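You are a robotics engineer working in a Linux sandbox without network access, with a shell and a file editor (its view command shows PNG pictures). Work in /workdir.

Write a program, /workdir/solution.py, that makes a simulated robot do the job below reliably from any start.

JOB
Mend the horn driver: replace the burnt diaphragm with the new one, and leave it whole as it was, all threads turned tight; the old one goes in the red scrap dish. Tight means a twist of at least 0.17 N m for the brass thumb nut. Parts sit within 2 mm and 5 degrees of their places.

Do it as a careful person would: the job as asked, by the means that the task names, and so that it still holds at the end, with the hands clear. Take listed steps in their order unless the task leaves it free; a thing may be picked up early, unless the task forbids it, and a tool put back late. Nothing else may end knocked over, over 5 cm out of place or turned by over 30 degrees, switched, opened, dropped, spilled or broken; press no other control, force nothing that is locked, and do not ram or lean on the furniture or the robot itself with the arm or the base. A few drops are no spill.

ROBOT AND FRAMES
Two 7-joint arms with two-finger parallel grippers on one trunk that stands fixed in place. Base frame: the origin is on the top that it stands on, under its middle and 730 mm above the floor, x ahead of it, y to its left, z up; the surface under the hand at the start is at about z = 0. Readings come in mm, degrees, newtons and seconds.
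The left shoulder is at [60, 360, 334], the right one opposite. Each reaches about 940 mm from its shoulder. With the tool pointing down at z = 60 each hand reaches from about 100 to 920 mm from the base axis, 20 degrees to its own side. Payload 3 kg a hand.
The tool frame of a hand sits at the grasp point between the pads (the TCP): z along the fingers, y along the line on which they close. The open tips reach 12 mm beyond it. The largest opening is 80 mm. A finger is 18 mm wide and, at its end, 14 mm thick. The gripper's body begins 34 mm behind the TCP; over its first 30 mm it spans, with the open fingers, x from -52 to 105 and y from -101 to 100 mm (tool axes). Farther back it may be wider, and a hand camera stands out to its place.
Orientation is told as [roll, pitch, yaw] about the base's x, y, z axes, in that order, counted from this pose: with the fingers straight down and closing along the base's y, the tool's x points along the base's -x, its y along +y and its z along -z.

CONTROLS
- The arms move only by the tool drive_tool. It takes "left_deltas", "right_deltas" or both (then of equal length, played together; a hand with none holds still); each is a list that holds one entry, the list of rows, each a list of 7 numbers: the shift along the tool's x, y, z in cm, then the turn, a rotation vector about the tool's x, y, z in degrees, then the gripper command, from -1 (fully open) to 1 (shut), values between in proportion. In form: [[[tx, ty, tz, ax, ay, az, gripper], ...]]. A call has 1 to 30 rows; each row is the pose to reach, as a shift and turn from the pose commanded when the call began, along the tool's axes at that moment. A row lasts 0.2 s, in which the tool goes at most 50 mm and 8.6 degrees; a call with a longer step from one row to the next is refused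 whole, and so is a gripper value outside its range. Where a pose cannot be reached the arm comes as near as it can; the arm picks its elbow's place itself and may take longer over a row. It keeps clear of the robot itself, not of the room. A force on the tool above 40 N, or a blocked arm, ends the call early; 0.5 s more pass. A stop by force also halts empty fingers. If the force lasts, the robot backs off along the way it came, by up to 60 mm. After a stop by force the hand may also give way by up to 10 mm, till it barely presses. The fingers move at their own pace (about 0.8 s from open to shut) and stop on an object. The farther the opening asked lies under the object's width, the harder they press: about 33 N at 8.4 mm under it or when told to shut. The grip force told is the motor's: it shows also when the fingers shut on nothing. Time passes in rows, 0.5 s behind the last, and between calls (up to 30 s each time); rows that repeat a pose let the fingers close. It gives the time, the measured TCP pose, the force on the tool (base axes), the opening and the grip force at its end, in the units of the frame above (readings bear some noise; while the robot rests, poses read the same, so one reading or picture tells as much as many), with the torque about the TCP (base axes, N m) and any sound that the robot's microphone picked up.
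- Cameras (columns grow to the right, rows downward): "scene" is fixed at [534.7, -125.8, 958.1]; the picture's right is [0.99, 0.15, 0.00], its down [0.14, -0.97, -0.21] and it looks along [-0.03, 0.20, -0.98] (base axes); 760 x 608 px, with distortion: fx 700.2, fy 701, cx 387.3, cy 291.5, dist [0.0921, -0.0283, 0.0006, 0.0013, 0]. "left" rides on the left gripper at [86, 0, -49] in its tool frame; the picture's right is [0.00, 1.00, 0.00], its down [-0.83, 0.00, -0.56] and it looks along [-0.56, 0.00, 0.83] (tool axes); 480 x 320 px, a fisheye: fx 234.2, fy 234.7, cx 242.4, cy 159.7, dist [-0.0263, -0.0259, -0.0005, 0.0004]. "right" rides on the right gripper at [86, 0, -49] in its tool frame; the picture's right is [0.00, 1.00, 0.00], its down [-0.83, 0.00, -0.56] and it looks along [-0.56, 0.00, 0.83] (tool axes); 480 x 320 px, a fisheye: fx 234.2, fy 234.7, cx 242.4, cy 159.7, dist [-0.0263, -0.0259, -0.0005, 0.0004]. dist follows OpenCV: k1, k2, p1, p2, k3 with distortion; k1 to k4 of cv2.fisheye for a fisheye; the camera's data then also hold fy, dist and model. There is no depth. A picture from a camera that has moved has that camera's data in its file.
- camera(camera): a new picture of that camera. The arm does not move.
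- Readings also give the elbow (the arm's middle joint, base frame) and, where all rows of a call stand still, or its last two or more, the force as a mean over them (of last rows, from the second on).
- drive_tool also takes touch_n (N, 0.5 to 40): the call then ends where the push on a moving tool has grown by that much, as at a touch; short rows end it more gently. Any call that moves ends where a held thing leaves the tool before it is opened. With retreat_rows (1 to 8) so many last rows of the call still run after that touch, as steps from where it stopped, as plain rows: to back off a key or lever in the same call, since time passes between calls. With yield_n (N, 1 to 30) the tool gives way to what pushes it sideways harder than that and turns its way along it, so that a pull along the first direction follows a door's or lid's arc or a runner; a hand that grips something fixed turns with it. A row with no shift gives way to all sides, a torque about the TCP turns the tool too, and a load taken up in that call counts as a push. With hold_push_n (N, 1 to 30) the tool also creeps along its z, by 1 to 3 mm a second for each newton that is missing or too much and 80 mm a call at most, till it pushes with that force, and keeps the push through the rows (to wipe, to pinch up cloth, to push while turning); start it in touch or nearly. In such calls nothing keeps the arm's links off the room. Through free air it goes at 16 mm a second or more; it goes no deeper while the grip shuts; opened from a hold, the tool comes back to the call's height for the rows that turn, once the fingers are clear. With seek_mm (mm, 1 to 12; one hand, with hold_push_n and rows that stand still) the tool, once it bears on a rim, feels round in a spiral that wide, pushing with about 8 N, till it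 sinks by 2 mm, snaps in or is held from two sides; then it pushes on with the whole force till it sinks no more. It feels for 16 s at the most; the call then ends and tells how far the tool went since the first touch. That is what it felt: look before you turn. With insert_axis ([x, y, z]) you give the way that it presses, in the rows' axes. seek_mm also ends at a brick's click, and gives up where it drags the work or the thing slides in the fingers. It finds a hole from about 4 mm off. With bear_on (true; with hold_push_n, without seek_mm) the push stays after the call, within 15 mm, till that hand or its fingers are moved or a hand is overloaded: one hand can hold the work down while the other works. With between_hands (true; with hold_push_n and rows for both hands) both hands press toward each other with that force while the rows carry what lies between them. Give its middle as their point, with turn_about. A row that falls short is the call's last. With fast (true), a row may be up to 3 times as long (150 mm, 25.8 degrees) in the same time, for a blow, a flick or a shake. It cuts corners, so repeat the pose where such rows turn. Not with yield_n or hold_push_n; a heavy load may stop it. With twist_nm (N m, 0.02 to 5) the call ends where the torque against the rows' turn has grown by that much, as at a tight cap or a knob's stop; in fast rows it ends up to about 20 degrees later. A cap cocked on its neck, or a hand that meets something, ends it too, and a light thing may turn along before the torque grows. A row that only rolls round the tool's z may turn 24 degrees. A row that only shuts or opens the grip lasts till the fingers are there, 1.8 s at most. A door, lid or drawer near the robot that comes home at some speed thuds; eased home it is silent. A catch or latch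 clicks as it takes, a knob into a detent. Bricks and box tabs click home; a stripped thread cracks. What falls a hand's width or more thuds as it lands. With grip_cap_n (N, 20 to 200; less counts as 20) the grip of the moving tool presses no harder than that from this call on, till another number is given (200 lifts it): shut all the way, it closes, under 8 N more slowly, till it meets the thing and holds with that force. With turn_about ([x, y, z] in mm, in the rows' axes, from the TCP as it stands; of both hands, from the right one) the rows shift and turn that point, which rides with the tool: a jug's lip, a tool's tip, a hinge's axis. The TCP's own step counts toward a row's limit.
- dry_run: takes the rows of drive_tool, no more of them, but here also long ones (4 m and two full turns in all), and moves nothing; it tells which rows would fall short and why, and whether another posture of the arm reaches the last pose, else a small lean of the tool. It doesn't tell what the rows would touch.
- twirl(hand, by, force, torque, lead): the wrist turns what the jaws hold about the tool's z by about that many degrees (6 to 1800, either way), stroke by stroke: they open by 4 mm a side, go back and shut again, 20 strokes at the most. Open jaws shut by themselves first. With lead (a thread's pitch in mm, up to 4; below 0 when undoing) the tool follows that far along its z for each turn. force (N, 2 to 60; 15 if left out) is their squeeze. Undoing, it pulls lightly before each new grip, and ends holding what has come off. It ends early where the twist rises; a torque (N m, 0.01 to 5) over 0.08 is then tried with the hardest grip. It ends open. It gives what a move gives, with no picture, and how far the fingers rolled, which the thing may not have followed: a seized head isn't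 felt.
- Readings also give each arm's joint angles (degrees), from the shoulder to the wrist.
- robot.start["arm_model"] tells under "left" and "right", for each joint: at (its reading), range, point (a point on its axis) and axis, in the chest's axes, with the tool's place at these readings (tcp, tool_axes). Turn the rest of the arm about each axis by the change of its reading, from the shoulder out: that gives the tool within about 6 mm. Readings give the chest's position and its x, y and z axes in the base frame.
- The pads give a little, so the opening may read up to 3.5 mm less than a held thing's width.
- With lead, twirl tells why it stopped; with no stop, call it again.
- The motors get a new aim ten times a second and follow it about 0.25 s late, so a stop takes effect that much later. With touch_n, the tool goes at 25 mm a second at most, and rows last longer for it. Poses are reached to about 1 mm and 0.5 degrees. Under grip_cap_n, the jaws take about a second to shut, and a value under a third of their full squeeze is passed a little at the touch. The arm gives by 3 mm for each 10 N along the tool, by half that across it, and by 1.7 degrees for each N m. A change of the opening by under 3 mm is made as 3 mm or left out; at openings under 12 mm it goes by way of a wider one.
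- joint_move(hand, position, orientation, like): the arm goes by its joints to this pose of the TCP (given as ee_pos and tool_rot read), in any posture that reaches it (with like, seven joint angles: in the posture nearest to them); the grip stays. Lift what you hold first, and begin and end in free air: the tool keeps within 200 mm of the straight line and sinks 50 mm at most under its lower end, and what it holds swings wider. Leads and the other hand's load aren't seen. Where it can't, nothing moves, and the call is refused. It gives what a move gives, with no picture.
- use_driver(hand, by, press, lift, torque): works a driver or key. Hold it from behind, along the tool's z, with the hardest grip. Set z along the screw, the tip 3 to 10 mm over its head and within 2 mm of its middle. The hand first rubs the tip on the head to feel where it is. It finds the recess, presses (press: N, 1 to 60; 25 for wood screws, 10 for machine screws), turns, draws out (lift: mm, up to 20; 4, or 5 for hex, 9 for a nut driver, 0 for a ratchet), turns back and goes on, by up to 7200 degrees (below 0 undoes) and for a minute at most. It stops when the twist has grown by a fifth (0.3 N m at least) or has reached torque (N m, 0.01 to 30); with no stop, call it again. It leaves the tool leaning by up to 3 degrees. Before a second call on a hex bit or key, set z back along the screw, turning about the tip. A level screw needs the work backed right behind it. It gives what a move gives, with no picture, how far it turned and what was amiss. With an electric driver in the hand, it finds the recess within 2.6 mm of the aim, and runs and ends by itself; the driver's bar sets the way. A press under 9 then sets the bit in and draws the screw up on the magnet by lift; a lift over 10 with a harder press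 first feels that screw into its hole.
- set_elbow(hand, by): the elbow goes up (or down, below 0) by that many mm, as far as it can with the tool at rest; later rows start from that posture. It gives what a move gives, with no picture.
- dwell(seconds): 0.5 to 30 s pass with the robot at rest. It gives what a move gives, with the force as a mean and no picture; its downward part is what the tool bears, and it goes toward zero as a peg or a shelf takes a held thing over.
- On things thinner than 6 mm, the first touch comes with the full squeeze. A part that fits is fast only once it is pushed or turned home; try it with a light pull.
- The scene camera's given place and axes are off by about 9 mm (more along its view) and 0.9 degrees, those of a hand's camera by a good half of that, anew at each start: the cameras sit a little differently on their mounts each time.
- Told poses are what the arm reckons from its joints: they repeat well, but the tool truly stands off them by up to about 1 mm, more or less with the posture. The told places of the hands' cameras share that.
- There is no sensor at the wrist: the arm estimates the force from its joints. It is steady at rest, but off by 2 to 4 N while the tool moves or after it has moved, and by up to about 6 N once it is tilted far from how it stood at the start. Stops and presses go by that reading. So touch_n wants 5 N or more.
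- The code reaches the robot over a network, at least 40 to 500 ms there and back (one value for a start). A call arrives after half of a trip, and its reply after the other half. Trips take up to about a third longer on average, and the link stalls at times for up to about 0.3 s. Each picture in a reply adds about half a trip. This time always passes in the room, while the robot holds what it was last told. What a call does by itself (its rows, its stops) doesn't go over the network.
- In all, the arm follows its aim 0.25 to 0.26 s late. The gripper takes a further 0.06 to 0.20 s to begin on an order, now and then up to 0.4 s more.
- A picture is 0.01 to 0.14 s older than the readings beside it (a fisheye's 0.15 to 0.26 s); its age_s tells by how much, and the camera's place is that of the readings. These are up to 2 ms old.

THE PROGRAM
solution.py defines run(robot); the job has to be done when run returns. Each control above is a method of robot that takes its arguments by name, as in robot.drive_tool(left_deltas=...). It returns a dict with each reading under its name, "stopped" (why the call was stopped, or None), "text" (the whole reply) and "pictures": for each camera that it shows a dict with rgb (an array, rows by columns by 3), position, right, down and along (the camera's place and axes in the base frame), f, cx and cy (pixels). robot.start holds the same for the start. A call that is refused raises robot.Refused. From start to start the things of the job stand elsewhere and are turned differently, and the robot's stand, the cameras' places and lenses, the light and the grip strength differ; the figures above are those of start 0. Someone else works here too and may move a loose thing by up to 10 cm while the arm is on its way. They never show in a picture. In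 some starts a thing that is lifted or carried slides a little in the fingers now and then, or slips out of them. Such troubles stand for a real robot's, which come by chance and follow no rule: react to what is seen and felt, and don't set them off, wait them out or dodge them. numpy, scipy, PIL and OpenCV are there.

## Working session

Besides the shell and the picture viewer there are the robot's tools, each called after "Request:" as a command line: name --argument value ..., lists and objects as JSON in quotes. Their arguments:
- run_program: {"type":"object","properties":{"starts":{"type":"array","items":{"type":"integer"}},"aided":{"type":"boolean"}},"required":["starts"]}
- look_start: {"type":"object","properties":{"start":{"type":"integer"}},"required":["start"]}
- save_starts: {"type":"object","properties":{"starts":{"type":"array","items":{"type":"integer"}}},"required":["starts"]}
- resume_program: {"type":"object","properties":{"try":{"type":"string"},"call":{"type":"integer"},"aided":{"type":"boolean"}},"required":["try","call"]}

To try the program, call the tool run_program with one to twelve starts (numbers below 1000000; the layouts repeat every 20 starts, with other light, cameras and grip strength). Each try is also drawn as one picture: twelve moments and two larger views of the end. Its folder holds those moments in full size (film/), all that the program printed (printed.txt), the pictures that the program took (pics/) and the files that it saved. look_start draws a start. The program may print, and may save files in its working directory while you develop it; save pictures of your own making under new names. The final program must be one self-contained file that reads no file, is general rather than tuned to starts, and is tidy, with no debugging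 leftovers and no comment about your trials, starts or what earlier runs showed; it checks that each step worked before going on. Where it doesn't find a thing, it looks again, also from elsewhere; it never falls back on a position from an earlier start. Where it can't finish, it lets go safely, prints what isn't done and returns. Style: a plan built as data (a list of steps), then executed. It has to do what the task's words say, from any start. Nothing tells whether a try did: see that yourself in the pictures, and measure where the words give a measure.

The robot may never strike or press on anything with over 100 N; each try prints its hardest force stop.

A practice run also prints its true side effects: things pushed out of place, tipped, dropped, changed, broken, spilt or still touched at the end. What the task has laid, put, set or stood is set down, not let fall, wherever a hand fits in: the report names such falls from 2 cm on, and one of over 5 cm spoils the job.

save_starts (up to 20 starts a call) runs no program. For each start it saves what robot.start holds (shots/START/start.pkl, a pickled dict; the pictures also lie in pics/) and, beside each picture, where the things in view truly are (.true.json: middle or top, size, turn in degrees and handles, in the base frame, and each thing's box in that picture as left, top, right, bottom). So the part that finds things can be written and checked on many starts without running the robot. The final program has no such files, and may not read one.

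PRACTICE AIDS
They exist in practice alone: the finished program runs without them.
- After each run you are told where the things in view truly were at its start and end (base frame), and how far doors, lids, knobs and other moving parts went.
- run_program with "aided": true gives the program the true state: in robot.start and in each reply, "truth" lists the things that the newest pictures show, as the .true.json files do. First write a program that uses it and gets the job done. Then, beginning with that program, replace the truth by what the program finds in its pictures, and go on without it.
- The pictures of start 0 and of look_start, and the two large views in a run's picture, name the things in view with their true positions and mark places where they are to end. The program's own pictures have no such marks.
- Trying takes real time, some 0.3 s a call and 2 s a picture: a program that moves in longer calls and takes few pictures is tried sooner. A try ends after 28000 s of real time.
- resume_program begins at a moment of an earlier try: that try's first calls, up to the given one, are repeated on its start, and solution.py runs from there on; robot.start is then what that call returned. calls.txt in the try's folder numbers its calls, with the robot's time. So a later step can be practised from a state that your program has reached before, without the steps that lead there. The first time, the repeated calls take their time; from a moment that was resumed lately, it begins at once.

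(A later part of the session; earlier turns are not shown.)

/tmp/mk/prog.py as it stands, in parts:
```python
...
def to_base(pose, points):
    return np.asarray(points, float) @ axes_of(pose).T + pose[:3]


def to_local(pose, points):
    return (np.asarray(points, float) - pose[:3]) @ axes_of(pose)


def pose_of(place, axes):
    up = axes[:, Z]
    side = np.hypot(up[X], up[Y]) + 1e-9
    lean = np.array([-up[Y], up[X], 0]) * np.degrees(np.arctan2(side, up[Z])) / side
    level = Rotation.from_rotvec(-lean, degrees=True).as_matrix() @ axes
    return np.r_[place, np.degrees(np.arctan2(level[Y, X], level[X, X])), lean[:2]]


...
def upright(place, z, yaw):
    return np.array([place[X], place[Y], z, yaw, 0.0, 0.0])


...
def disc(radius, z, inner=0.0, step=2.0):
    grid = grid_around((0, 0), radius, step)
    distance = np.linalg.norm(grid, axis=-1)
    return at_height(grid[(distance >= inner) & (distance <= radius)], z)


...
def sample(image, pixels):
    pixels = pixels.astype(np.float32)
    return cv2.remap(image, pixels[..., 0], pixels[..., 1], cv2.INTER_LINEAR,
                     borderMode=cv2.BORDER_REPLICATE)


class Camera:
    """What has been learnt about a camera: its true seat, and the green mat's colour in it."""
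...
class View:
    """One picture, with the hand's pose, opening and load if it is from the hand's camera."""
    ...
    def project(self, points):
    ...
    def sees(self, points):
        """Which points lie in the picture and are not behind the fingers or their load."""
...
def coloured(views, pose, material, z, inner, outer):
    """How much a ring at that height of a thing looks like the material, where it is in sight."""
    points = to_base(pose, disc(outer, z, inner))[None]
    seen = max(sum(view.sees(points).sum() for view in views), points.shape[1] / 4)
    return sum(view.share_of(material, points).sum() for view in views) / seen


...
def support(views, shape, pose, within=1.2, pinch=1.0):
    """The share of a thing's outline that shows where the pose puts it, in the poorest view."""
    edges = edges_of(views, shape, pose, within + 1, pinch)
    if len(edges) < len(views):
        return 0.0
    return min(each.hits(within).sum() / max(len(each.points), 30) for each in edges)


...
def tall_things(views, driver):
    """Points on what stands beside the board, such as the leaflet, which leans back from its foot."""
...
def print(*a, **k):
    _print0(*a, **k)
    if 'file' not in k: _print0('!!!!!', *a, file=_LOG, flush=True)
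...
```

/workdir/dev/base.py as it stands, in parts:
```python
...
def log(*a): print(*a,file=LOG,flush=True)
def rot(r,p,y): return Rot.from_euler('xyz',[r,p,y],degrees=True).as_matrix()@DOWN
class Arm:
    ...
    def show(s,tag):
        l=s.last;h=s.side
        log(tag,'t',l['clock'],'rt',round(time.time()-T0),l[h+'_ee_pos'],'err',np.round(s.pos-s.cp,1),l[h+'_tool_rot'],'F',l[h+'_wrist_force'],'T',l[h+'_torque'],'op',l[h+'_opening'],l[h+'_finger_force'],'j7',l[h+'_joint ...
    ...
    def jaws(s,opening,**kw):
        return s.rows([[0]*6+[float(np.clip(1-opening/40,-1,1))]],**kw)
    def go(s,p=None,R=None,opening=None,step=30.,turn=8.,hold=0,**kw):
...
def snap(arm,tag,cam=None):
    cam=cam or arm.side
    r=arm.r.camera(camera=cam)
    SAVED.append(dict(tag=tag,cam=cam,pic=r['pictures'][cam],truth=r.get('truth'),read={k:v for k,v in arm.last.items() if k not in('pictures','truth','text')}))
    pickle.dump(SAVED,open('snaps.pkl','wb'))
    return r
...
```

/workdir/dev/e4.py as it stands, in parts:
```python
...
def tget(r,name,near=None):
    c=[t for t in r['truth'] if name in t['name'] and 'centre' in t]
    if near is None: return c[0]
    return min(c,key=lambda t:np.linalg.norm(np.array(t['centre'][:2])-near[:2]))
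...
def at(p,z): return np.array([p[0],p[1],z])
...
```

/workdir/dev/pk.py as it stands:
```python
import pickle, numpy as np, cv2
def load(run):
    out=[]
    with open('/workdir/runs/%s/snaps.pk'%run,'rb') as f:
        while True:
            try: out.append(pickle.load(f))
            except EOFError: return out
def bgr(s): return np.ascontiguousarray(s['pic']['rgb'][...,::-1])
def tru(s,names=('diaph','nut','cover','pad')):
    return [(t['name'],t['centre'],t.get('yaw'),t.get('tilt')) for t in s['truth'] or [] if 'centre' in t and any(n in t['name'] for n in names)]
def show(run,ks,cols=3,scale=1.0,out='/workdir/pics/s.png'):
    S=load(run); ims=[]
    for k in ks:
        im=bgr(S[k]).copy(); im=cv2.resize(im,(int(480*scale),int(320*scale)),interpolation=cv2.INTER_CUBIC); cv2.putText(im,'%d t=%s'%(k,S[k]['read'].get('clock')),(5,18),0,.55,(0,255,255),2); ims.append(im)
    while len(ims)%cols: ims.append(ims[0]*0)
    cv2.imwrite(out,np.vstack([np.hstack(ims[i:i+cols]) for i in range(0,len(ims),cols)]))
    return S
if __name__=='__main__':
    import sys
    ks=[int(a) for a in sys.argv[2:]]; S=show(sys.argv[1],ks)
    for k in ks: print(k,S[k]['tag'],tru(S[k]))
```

```bash
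cd /workdir/runs; cut -c1-420 009_start20/log.txt | awk 'NR<12 || /elbow/ || /^-/'; grep -c again 009_start20/log.txt
```

```text
first cover [306.0, -73.0, 41.0] 45.0 1 hand [309.9 -77.7  43.6] 65.7
down t 264.6 rt 1049 [309.5, -77.5, 24.0] err [-0.5 -0.3 -0.2] [0.2, -0.1, 45.8] F [1.3, -1.1, -1.8] T [-0.09, -0.09, 0.03] op 65.7 0.1 j7 -51.1  
regrip t 266.4 rt 1058 [309.5, -77.5, 24.0] err [-0.5 -0.3 -0.2] [0.3, -0.1, 45.8] F [1.1, -1.1, -1.3] T [-0.08, -0.11, 0.03] op 54.0 22.1 j7 -51.2  
after regrip cover [306.0, -73.0, 41.0] 45.0 1 hand [309.9 -77.8  43.9] 65.7
  again cover [306.0, -73.0, 41.0] 45.0 1 hand [310.2 -77.4  43.4] 65.7
  again cover [306.0, -73.0, 41.0] 45.0 1 hand [309.9 -77.3  43.8] 65.7
  again cover [306.0, -73.0, 41.0] 45.0 1 hand [310.1 -77.7  43.6] 65.7
  again cover [306.0, -73.0, 41.0] 45.0 1 hand [309.8 -77.3  43.8] 65.7
  again cover [305.0, -73.0, 40.0] 45.0 0 hand [309.2 -77.6  43.2] 65.7
  again cover [306.0, -73.0, 41.0] 45.0 0 hand [309.4 -77.1  44. ] 65.7
  again cover [306.0, -73.0, 41.0] 45.0 0 hand [309.5 -77.4  43.6] 65.7
elbow [32.0, -140.8, 574.9] [-61.9, -36.0, 108.0, 131.5, 49.0, 48.0, -32.5]
elbow up [105.2, -209.0, 619.8] [-83.1, -17.3, 130.1, 134.4, 22.6, 36.4, -15.1] 487.9 [417.    6.4 149.5] ng: 65.7
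right_elbow: [105.2, -209.0, 619.8]
-225 25 45 0 every row is in reach
-225 25 135 0 every row is in reach
-225 25 45 -20 every row is in reach
-225 25 45 20 every row is in reach
-225 -62 45 0 every row is in reach
-225 -62 135 0 every row is in reach
-225 -62 45 -20 right hand would fall short: row 1 (row 1: joint 4 at its end (1 is at the shoulder); short by 11.0 mm and 1.0 degrees; another posture of the arm reaches the last pose)
-225 -62 45 20 every row is in reach
-255 0 45 0 right hand would fall short: row 1 (row 1: joint 4 at its end (1 is at the shoulder); short by 5.0 mm and 0.0 degrees; another posture of the arm reaches the last pose)
-255 0 135 0 right hand would fall short: row 1 (row 1: joint 4 at its end (1 is at the shoulder); short by 4.0 mm and 1.0 degrees; another posture of the arm reaches the last pose)
-255 0 45 -20 right hand would fall short: row 1, 2, 3 (row 1: the arm would meet the robot's body; short by 64.0 mm and 5.0 degrees; another posture of the arm reaches the last pose)
-255 0 45 20 every row is in reach
-190 0 45 0 every row is in reach
-190 0 135 0 every row is in reach
-190 0 45 -20 every row is in reach
-190 0 45 20 every row is in reach
-190 -80 45 0 every row is in reach
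-190 -80 135 0 every row is in reach
-190 -80 45 -20 every row is in reach
-190 -80 45 20 every row is in reach
-190 80 45 0 every row is in reach
-190 80 135 0 every row is in reach
-190 80 45 -20 every row is in reach
-190 80 45 20 every row is in reach
-160 0 45 0 every row is in reach
-160 0 135 0 every row is in reach
-160 0 45 -20 every row is in reach
-160 0 45 20 every row is in reach
30
```

```bash
cd /workdir/dev; cat > e6.py <<'EOF'
def run(robot):
    A=Arm(robot,'right'); A.grip=1
    def cov(tag):
        t=tget(snap(A,tag),'cover'); log(tag,'cover',t['centre'],t['yaw'],t['tilt'],'hand',A.pos,A.opening); return t
    def free(gz):
        y=A.yaw; p=A.cp.copy()
        for name,R,f in (('press',rot(0,0,y),20),('pitch',rot(0,8,y),10),('pitch-',rot(0,-8,y),10),('roll',rot(8,0,y),10),('roll-',rot(-8,0,y),10),('pitch hard',rot(0,12,y),25)):
            A.go(p,R); A.go(at(p,9+gz+9),step=4); A.go(at(p,9+gz-4),step=1,touch_n=f); A.show('   '+name); A.go(p,R,step=5); A.go(p,y,hold=1)
            t=cov('   after '+name)
            if t['centre'][2]<25: break
        return t
    A.jaws(65.6); A.go(A.cp+[0,0,20],step=10,hold=1); t=cov('first')
    t=free(15)
    rng=np.random.default_rng(0)
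    for i in range(36):
        if t['centre'][2]>25: break
        gz=(15,18,21)[i%3]
        c=np.array(t['centre'])+[*rng.normal(0,.7,2),0]
        A.go(at(c,9+gz),t['yaw']+rng.normal(0,1),step=8,hold=1); A.jaws(0,grip_cap_n=21); f=A.last['right_finger_force']; o=A.opening
        A.go(A.cp+[0,0,6],step=6); A.go(A.cp-[0,0,10],step=1,touch_n=6)
        A.jaws(65.6); A.go(A.cp+[0,0,20],step=10,hold=1); t=cov('cycle %d gz %d f %.0f o %.1f'%(i,gz,f,o))
        if t['centre'][2]>25: t=free(gz)
EOF
cat base.py > ../solution.py; sed -n 1,7p e4.py >> ../solution.py; cat e6.py >> ../solution.py; grep -h "^cover t\|cover regrip" ../runs/005_*/log.txt | cut -c1-170
```

```text
cover t 195.0 rt 669 [417.9, 6.1, 76.4] err [ 0.9 -0.9  0.4] [0.1, 0.2, 44.9] F [0.4, -0.3, 2.8] T [-0.24, -0.12, -0.04] op 53.4 24.3 j7 -36.1  
cover regrip t 334.2 rt 1002 [296.6, -63.7, 29.6] err [-0.4  0.3 -0.4] [-0.3, 0.0, 47.6] F [1.4, 1.2, 1.1] T [-0.26, 0.15, 0.01] op 53.6 21.1 j7 -45.8  
cover t 195.9 rt 668 [417.6, 7.4, 76.0] err [-0.4  0.4  0. ] [-0.1, -0.1, 45.0] F [0.3, 1.0, -0.7] T [-0.04, 0.09, 0.06] op 53.4 22.2 j7 -39.8  
cover regrip t 328.5 rt 970 [295.6, -63.4, 30.5] err [-0.4 -0.4  0.5] [0.0, 0.1, 44.9] F [-1.6, -0.3, 0.0] T [0.03, -0.06, 0.0] op 53.6 17.4 j7 -40.4  
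cover t 188.2 rt 622 [416.7, 6.7, 76.7] err [-0.3  0.7  0.7] [0.1, 0.0, 44.9] F [-1.0, 0.3, 0.1] T [-0.12, -0.15, 0.07] op 53.5 20.7 j7 -39.8  
cover regrip t 315.9 rt 954 [297.3, -64.1, 29.0] err [ 0.3 -0.1 -1. ] [-0.2, -0.1, 45.0] F [-0.4, 0.8, 0.6] T [-0.12, -0.1, 0.18] op 53.6 17.3 j7 -49.4  
cover t 206.9 rt 682 [416.6, 7.5, 76.1] err [-0.4  0.5  0.1] [-0.1, 0.0, 45.0] F [-0.3, 1.9, -1.7] T [-0.36, 0.0, 0.0] op 53.4 21.9 j7 -36.3  
cover regrip t 361.9 rt 1061 [295.1, -60.8, 29.7] err [ 0.1  0.2 -0.3] [0.0, -0.1, 45.1] F [-0.6, -0.3, -1.6] T [-0.17, -0.04, 0.05] op 53.4 19.0 j7 -45.0  
cover t 191.6 rt 599 [416.5, 6.5, 76.5] err [-0.5  0.5  0.5] [0.1, -0.2, 45.1] F [-0.4, -0.9, 0.5] T [-0.2, -0.03, 0.29] op 53.6 21.4 j7 -40.3  
cover regrip t 321.9 rt 896 [297.1, -62.7, 29.8] err [ 0.1  0.3 -0.2] [-0.1, 0.0, 44.7] F [-0.3, -1.3, 1.6] T [-0.03, 0.14, 0.25] op 53.6 18.6 j7 -41.4  
cover t 190.0 rt 629 [418.3, 7.0, 75.7] err [ 0.3  0.  -0.3] [0.1, 0.1, 45.1] F [-0.9, -0.5, 0.0] T [-0.07, -0.09, 0.2] op 53.6 21.8 j7 -36.8  
cover regrip t 319.5 rt 944 [295.9, -63.6, 29.9] err [-0.1  0.4 -0.1] [-0.1, -0.1, 44.8] F [1.5, 1.1, -0.9] T [-0.19, 0.15, 0.03] op 53.6 17.9 j7 -39.7  
```

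Request:
resume_program --try "008_start20" --call 99 --aided true

```text
start 20: the program ran to its end; ended at 622 s after 291 calls; force stops 0; side effects: none; picture: runs/010_start20/film.png
truly, at the start (base frame, mm): new diaphragm middle [563.0, 27.0, 18.0], turned -121.0 degrees; driver cover middle [417.0, 7.0, 67.0], turned 45.0 degrees; brass thumb nut middle [390.0, -21.0, 86.0], turned 45.0 degrees; brass thumb nut middle [445.0, 35.0, 86.0], turned 45.0 degrees; red scrap dish top [575.0, 158.0, 13.0], turned 45.0 degrees; horn driver leaflet middle [293.0, 289.0, 133.0], turned 41.0 degrees; red scrap dish middle [575.0, 158.0, 20.0], turned 45.0 degrees; horn driver magnet middle [417.0, 7.0, 51.0], turned 45.0 degrees; orange cloth middle [492.0, 518.0, 19.0], its own corners [[582.0, 475.0, 1.0], [563.0, 558.0, 1.0], [448.0, 513.0, 23.0], [507.0, 464.0, 1.0]], 22% lying open; driver repair board middle [421.0, 3.0, 8.0], turned 45.0 degrees
truly, at the end (base frame, mm): new diaphragm middle [563.0, 27.0, 18.0], turned -121.0 degrees; felt pad middle [418.0, 7.0, 69.0], turned 45.0 degrees; driver cover middle [322.0, -82.0, 21.0], turned 44.0 degrees; brass thumb nut middle [305.0, -197.0, 16.0], turned -72.0 degrees; brass thumb nut middle [244.0, -136.0, 16.0], turned -69.0 degrees; burnt diaphragm middle [418.0, 7.0, 58.0], turned 45.0 degrees; red scrap dish top [576.0, 157.0, 13.0], turned 45.0 degrees; horn driver magnet middle [418.0, 7.0, 51.0], turned 45.0 degrees; driver repair board middle [421.0, 3.0, 8.0], turned 45.0 degrees; red scrap dish middle [576.0, 157.0, 20.0], turned 45.0 degrees; horn driver leaflet middle [293.0, 289.0, 133.0], turned 41.0 degrees; orange cloth middle [492.0, 518.0, 19.0], its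 own corners [[582.0, 475.0, 1.0], [563.0, 558.0, 1.0], [448.0, 513.0, 23.0], [507.0, 464.0, 1.0]], 22% lying open; yellow band t-shirt middle [-84.0, -148.0, 35.0], its own corners (two of the hem, then the upper outer ends) [[-24.0, -94.0, 2.0], [-65.0, -160.0, 1.0], [-165.0, -90.0, 1.0], [10.0, -157.0, 3.0]], the middle of its top edge [-186.0, -175.0, 2.0], 17% lying open
```

```bash
cd /workdir/runs; cut -c1-170 010_start20/log.txt | head -80
```

```text
first cover [306.0, -73.0, 41.0] 45.0 1 hand [309.8 -77.4  43.7] 65.7
   press t 267.0 rt 30 [310.1, -77.0, 23.6] err [0.1 0.2 3.6] [0.9, -0.2, 45.9] F [-2.0, -2.1, 11.7] T [0.06, 0.15, 0.09] op 65.7 0.4 j7 -52.1  
   after press cover [306.0, -73.0, 41.0] 45.0 1 hand [309.6 -77.5  43.5] 65.7
   pitch t 275.1 rt 57 [309.5, -77.0, 24.2] err [0. 0. 0.] [0.4, 8.0, 45.9] F [-1.0, -1.7, 0.3] T [-0.06, -0.23, 0.17] op 65.7 0.1 j7 -41.2 stopped in row 13 (right hand)
   after pitch cover [307.0, -73.0, 41.0] 45.0 1 hand [310.3 -77.   43.4] 65.7
   pitch- t 283.2 rt 81 [310.5, -76.9, 24.3] err [0. 0. 0.] [-0.1, -7.7, 45.8] F [-0.6, -1.9, 1.4] T [0.29, -0.26, -0.05] op 65.7 0.4 j7 -66.3 stopped in row 13 (right ha
   after pitch- cover [306.0, -74.0, 40.0] 45.0 1 hand [309.6 -77.8  43.6] 65.7
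   roll t 290.1 rt 102 [309.6, -77.6, 27.2] err [0. 0. 0.] [7.5, -0.3, 45.8] F [0.0, -1.4, 0.8] T [-0.04, -0.08, -0.13] op 65.7 0.0 j7 -57.7 stopped in row 8 (right hand)
   after roll cover [307.0, -73.0, 41.0] 45.0 0 hand [310.5 -77.7  44.2] 65.7
   roll- t 297.1 rt 120 [310.4, -77.0, 28.5] err [0. 0. 0.] [-7.6, 0.3, 45.6] F [-0.2, -0.6, 1.9] T [0.11, -0.1, -0.02] op 65.7 0.2 j7 -38.6 stopped in row 9 (right hand)
   after roll- cover [306.0, -74.0, 41.0] 45.0 1 hand [310.  -78.7  44.5] 65.7
   pitch hard t 305.2 rt 144 [310.3, -77.5, 22.6] err [ 0.3 -0.3  2.6] [-0.1, 11.7, 45.8] F [-1.7, -3.1, 11.9] T [0.18, -0.07, 0.08] op 65.7 0.0 j7 -37.2  
   after pitch hard cover [307.0, -76.0, 21.0] 44.0 0 hand [310.2 -77.9  44.3] 65.7
cycle 0 gz 15 f 18 o 54.0 cover [308.0, -76.0, 21.0] 44.0 0 hand [306.8 -76.7  43.1] 66.1
cycle 1 gz 18 f 18 o 54.0 cover [309.0, -76.0, 21.0] 44.0 0 hand [308.5 -76.9  46.8] 66.1
cycle 2 gz 21 f 21 o 53.6 cover [310.0, -76.0, 21.0] 44.0 0 hand [309.6 -75.4  50.1] 65.4
cycle 3 gz 15 f 18 o 54.0 cover [310.0, -75.0, 21.0] 43.0 0 hand [308.8 -76.4  43.8] 66.1
cycle 4 gz 18 f 18 o 54.0 cover [310.0, -74.0, 21.0] 43.0 0 hand [308.6 -75.4  46.2] 66.1
cycle 5 gz 21 f 21 o 53.6 cover [309.0, -72.0, 21.0] 43.0 0 hand [309.4 -74.2  50. ] 65.4
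cycle 6 gz 15 f 17 o 54.0 cover [308.0, -72.0, 21.0] 43.0 0 hand [308.3 -71.2  43.5] 66.1
cycle 7 gz 18 f 17 o 54.0 cover [310.0, -72.0, 21.0] 43.0 0 hand [309.2 -72.7  46.5] 66.1
cycle 8 gz 21 f 21 o 53.6 cover [312.0, -74.0, 21.0] 43.0 0 hand [310.6 -72.2  49.6] 65.4
cycle 9 gz 15 f 18 o 54.0 cover [312.0, -74.0, 21.0] 43.0 0 hand [311.  -74.3  44. ] 66.1
cycle 10 gz 18 f 18 o 54.0 cover [312.0, -74.0, 21.0] 43.0 0 hand [311.2 -74.3  46.5] 66.1
cycle 11 gz 21 f 22 o 53.6 cover [314.0, -75.0, 21.0] 43.0 0 hand [312.5 -74.1  49.6] 65.4
cycle 12 gz 15 f 18 o 54.0 cover [314.0, -75.0, 21.0] 43.0 0 hand [313.2 -75.4  44.1] 66.1
cycle 13 gz 18 f 17 o 54.0 cover [315.0, -77.0, 21.0] 43.0 0 hand [315.1 -75.7  46.8] 66.1
cycle 14 gz 21 f 21 o 53.6 cover [317.0, -77.0, 21.0] 43.0 0 hand [315.2 -75.9  49.5] 65.4
cycle 15 gz 15 f 17 o 54.0 cover [316.0, -77.0, 21.0] 43.0 0 hand [316.4 -76.4  43.8] 66.1
cycle 16 gz 18 f 17 o 54.0 cover [316.0, -77.0, 21.0] 43.0 0 hand [317.2 -76.2  46.8] 66.1
cycle 17 gz 21 f 21 o 53.6 cover [317.0, -77.0, 21.0] 43.0 0 hand [316.1 -77.5  49.8] 65.4
cycle 18 gz 15 f 17 o 54.0 cover [317.0, -77.0, 21.0] 43.0 0 hand [315.4 -76.6  43.9] 66.1
cycle 19 gz 18 f 18 o 54.0 cover [318.0, -78.0, 21.0] 43.0 0 hand [317.8 -77.6  47.1] 66.1
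cycle 20 gz 21 f 22 o 53.6 cover [318.0, -78.0, 21.0] 43.0 0 hand [317.5 -78.7  49.2] 65.4
cycle 21 gz 15 f 18 o 54.0 cover [318.0, -78.0, 21.0] 44.0 0 hand [317.7 -77.9  43.2] 66.1
cycle 22 gz 18 f 17 o 54.0 cover [318.0, -78.0, 21.0] 44.0 0 hand [319.1 -77.1  46.1] 66.1
cycle 23 gz 21 f 21 o 53.6 cover [317.0, -77.0, 21.0] 44.0 0 hand [316.2 -77.8  49.9] 65.4
cycle 24 gz 15 f 18 o 54.0 cover [318.0, -78.0, 21.0] 43.0 0 hand [317.9 -77.8  43.5] 66.1
cycle 25 gz 18 f 18 o 54.0 cover [318.0, -78.0, 21.0] 43.0 0 hand [317.4 -78.7  47.1] 66.1
cycle 26 gz 21 f 21 o 53.6 cover [317.0, -78.0, 21.0] 43.0 0 hand [318.4 -76.7  49.9] 65.4
cycle 27 gz 15 f 18 o 54.0 cover [317.0, -78.0, 21.0] 43.0 0 hand [316.2 -78.   43.6] 66.1
cycle 28 gz 18 f 18 o 54.0 cover [317.0, -78.0, 21.0] 43.0 0 hand [316.3 -78.1  46.7] 66.1
cycle 29 gz 21 f 21 o 53.6 cover [319.0, -80.0, 21.0] 44.0 0 hand [317.9 -78.4  49.7] 65.4
cycle 30 gz 15 f 18 o 54.0 cover [319.0, -79.0, 21.0] 44.0 0 hand [318.2 -78.8  44.1] 66.1
cycle 31 gz 18 f 18 o 54.0 cover [319.0, -78.0, 21.0] 44.0 0 hand [317.9 -79.3  46.3] 66.1
cycle 32 gz 21 f 21 o 53.6 cover [319.0, -79.0, 21.0] 44.0 0 hand [319.6 -78.5  49.9] 65.4
cycle 33 gz 15 f 17 o 54.0 cover [318.0, -78.0, 21.0] 44.0 0 hand [317.5 -79.   42.5] 66.1
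cycle 34 gz 18 f 18 o 54.0 cover [319.0, -79.0, 21.0] 44.0 0 hand [318.1 -79.1  46.4] 66.1
cycle 35 gz 21 f 22 o 53.6 cover [322.0, -82.0, 21.0] 44.0 0 hand [317.6 -78.8  49.8] 65.4
```

```bash
cd /workdir/dev; cat > t10.py <<'EOF'
import pk,cv2,numpy as np,sys
import prog as G
def views(run):
    S=pk.load(run); cam=G.Camera(); out={}
    for s in S:
        if s['cam']!='right': continue
        r=s['read']; cam.mount=s['mount'] if s['mount'] is not None else np.zeros(6)
        hand=G.pose_of(r['right_ee_pos'],G.Rotation.from_euler('xyz',r['right_tool_rot'],degrees=True).as_matrix())
        kinds={'near nut':G.NUT,'far nut':G.NUT,'cover':G.COVER,'felt pad':G.PAD,'burnt diaphragm':G.DIAPHRAGM,'new diaphragm':G.DIAPHRAGM}
        load=None if s['held'] is None else (kinds[s['held'][0]].radius+2,6-s['held'][1][2])
        out[s['k']]=G.View(s['pic'],cam,hand,r['right_opening'],load)
    return S,out
if __name__=='__main__':
    for n in range(20,32):
        S,V=views('008_start%d'%n); res=[]
        for s in S:
            if 'lay_aside' in s['tag'] and s['k']<23:
                v=V[s['k']]; spot=G.upright(v.hand,9,45); pts=G.to_base(spot,G.disc(36,0))[None]; t=G.sample(v.tones,v.project(pts))[v.sees(pts)]
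                res.append((s['k'],s['held'][0][:3],round(float(G.coloured([v],spot,'wood',0,0,36)),2),round(v.sees(pts).mean(),2),np.median(t,0).round(2).tolist()))
        print(n,[r for i,r in enumerate(res) if i<2 or r[1]=='cov'])
    pk.show('008_start24',[18,20,21,22,23,25])
EOF
python3 t10.py
```

```text
20 [(10, 'nea', 1.0, np.float64(1.0), [0.0, 0.019999999552965164, 0.09000000357627869]), (14, 'far', 1.0, np.float64(1.0), [0.019999999552965164, 0.019999999552965164, 0.019999999552965164]), (18, 'cov', 0.94, np.float64(1.0), [0.019999999552965164, 0.029999999329447746, -0.10000000149011612])]
21 [(10, 'nea', 1.0, np.float64(1.0), [0.009999999776482582, 0.019999999552965164, 0.09000000357627869]), (14, 'far', 1.0, np.float64(1.0), [0.019999999552965164, 0.009999999776482582, 0.009999999776482582])]
22 [(10, 'nea', 0.99, np.float64(1.0), [-0.0, 0.019999999552965164, 0.019999999552965164]), (14, 'far', 1.0, np.float64(1.0), [0.019999999552965164, 0.019999999552965164, -0.10000000149011612])]
23 [(10, 'nea', 1.0, np.float64(1.0), [0.0, 0.019999999552965164, 0.05999999865889549]), (14, 'far', 1.0, np.float64(1.0), [0.019999999552965164, 0.019999999552965164, -0.05999999865889549])]
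24 [(10, 'nea', 0.99, np.float64(1.0), [0.029999999329447746, 0.029999999329447746, 0.05000000074505806]), (14, 'far', 0.96, np.float64(1.0), [0.03999999910593033, 0.05000000074505806, -0.07999999821186066]), (21, 'cov', 0.8, np.float64(1.0), [0.009999999776482582, 0.009999999776482582, -0.27000001072883606]), (22, 'cov', 0.81, np.float64(1.0), [0.009999999776482582, 0.009999999776482582, -0.029999999329447746])]
25 [(10, 'nea', 1.0, np.float64(1.0), [0.019999999552965164, 0.029999999329447746, 0.05000000074505806]), (14, 'far', 1.0, np.float64(1.0), [0.019999999552965164, 0.019999999552965164, 0.009999999776482582])]
26 [(10, 'nea', 1.0, np.float64(1.0), [0.009999999776482582, 0.03999999910593033, 0.0]), (14, 'far', 1.0, np.float64(1.0), [0.019999999552965164, 0.03999999910593033, -0.05000000074505806])]
27 [(10, 'nea', 1.0, np.float64(1.0), [-0.009999999776482582, 0.009999999776482582, 0.09000000357627869]), (14, 'far', 1.0, np.float64(1.0), [-0.0, 0.019999999552965164, -0.019999999552965164])]
28 [(10, 'nea', 1.0, np.float64(1.0), [0.0, 0.009999999776482582, 0.07999999821186066]), (14, 'far', 1.0, np.float64(1.0), [0.009999999776482582, 0.0, 0.029999999329447746])]
29 [(10, 'nea', 1.0, np.float64(1.0), [-0.009999999776482582, 0.019999999552965164, 0.07999999821186066]), (14, 'far', 1.0, np.float64(1.0), [-0.0, 0.019999999552965164, -0.03999999910593033])]
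30 [(10, 'nea', 1.0, np.float64(1.0), [0.029999999329447746, 0.03999999910593033, 0.019999999552965164]), (14, 'far', 0.99, np.float64(1.0), [0.03999999910593033, 0.03999999910593033, -0.05000000074505806])]
31 [(10, 'nea', 1.0, np.float64(1.0), [-0.009999999776482582, 0.009999999776482582, 0.07999999821186066]), (14, 'far', 1.0, np.float64(1.0), [-0.009999999776482582, 0.009999999776482582, 0.029999999329447746])]
```

View /workdir/pics/s.png

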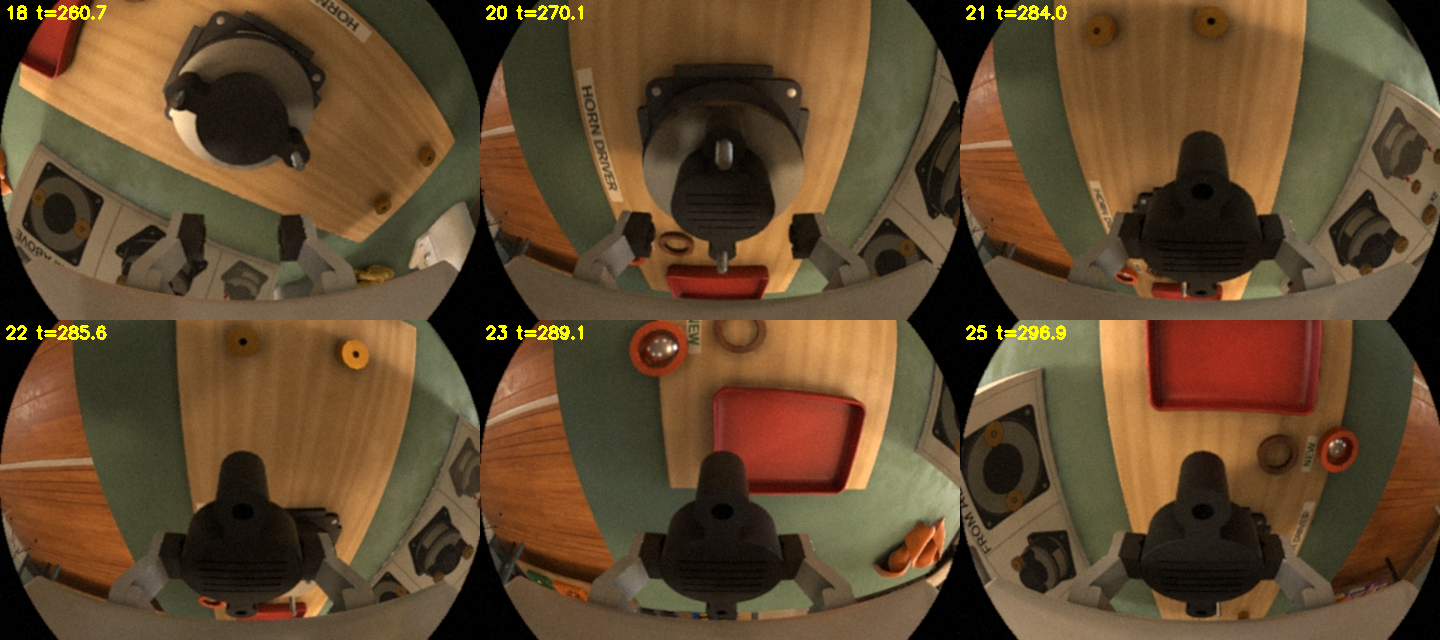

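```bash
cd /workdir/dev; python3 - <<'EOF'
import pk,numpy as np
for n in range(20,32):
    S=pk.load('008_start%d'%n); out=[]
    for s in S:
        if s['held'] and 'nut' in s['held'][0]:
            p=np.array(s['read']['right_ee_pos']); t=min([t for t in s['truth'] if 'nut' in t['name']],key=lambda t:np.linalg.norm(np.array(t['centre'])-p))
            out.append((s['held'][0][0],np.round(np.array(t['centre'])-p,0).astype(int).tolist(),t['tilt']))
    print(n,out[0],out[1],out[-1])
EOF
cd ../runs; for d in 008_*; do echo $d $(grep -h "unscrew>move 8\|unscrew>move 7" $d/log.txt | wc -l) $(grep -c "unscrew>stroke" $d/log.txt) $(grep -h SOUND $d/log.txt | sed 's/.*SOUND//' | sort | uniq -c) $(grep -h "unscrew>stroke" $d/log.txt | sed 's/.* F \(\[[^]]*\]\).*/\1/' | tr -d '[],' | awk '{f=sqrt($1*$1+$2*$2); if(f>m)m=f; if($3*$3>z*z)z=$3} END{print "maxlat",m,"z",z}'); done; grep -h "====" 008_start24/log.txt
```

```text
20 ('n', [0, 0, -8], 0) ('f', [0, 0, -9], 0) ('f', [0, 0, -9], 0)
21 ('n', [-1, -1, -7], 0) ('f', [-1, 0, -9], 0) ('f', [0, -1, -8], 0)
22 ('n', [-1, -1, -8], 0) ('f', [0, 0, -7], 0) ('f', [0, 0, -8], 0)
23 ('n', [0, 0, -10], 0) ('f', [1, 0, -8], 0) ('f', [1, 0, -8], 0)
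24 ('n', [0, 1, -13], 0) ('f', [0, 1, -7], 0) ('f', [0, 0, -7], 0)
25 ('n', [0, 0, -8], 0) ('f', [0, -1, -8], 0) ('f', [0, 0, -8], 0)
26 ('n', [0, 0, -7], 0) ('f', [-1, -1, -7], 0) ('f', [-1, 0, -6], 0)
27 ('n', [0, 0, -8], 0) ('f', [0, 0, -10], 1) ('f', [0, 0, -10], 1)
28 ('n', [-1, -1, -8], 0) ('f', [0, -1, -8], 0) ('f', [0, 0, -8], 0)
29 ('n', [-1, 0, -8], 0) ('f', [0, 1, -9], 0) ('f', [-1, 0, -9], 0)
30 ('n', [0, -1, -8], 0) ('f', [-1, 0, -8], 1) ('f', [-1, 0, -8], 0)
31 ('n', [-1, 0, -8], 0) ('f', [-1, 0, -8], 0) ('f', [-1, 0, -8], 0)
008_start20 2 16 maxlat 8.5703 z 1.8
008_start21 2 16 maxlat 3.71214 z 1.9
008_start22 2 16 maxlat 6.93542 z 2.5
008_start23 2 16 maxlat 6.61287 z 3.5
008_start24 2 16 maxlat 4.00125 z -3.7
008_start25 2 16 maxlat 5.59732 z 2.6
008_start26 2 16 maxlat 5.59017 z 1.2
008_start27 2 16 maxlat 4.25441 z 2.1
008_start28 2 16 maxlat 4.96488 z 3.2
008_start29 2 16 maxlat 5.92368 z -4.5
008_start30 2 16 maxlat 5.40093 z 2.8
008_start31 2 16 maxlat 4.63249 z -2.7
===== survey real 0
===== unscrew near nut real 59
===== park near nut real 473
===== unscrew far nut real 550
===== park far nut real 928
===== park cover real 1152
```

```bash
cd /workdir/dev; cat > t11.py <<'EOF'
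from t10 import *
ims=[]
for n in (20,22,24,26,28,30):
    S,V=views('008_start%d'%n); cam=V[2].camera; cam.mount=S[8]['mount']; d=S[8]['driver']
    tall=G.tall_things([V[k] for k in range(2,7)],d)
    im=np.zeros((450,450,3),np.uint8); L=G.to_local(d,tall)
    px=lambda p:(int(225+p[0]/2),int(300-p[1]/2))
    for p in L: cv2.circle(im,px(p),2,(60,int(min(255,60+p[2])),60),-1)
    cv2.rectangle(im,px((-275,105)),px((275,-115)),(0,200,255),1)
    t=[t for s in S[:8] for t in s['truth'] if 'leaflet' in t['name']][0]
    P=G.upright(t['centre'],0,t['yaw']); a,b=t['size'][0]/2,t['size'][1]/2
    cv2.polylines(im,[np.array([px(G.to_local(d,G.to_base(P,(x,y,0)))) for x,y in((-a,-b),(a,-b),(a,b),(-a,b))])],True,(255,0,255),1); ims.append(im)
    if n==20:
        print(t); vs=[V[37],V[38]]; pose=np.array([466.9,-75.1,4.4,45.9,31.3,16.8])
        print('false pad',G.support(vs,G.PAD.shape,pose),G.coloured(vs,pose,*G.PAD.shape.patches[0][:4]))
cv2.imwrite('../pics/s.png',np.vstack([np.hstack(ims[:3]),np.hstack(ims[3:])]))
EOF
python3 t11.py
```

```text
{'name': 'horn driver leaflet', 'centre': [293.0, 289.0, 133.0], 'size': [420.0, 193.0, 265.0], 'yaw': 41.0, 'tilt': 0, 'foot_top_z': [0.0, 265.0]}
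false pad 0.56 0.49643876817491317
```

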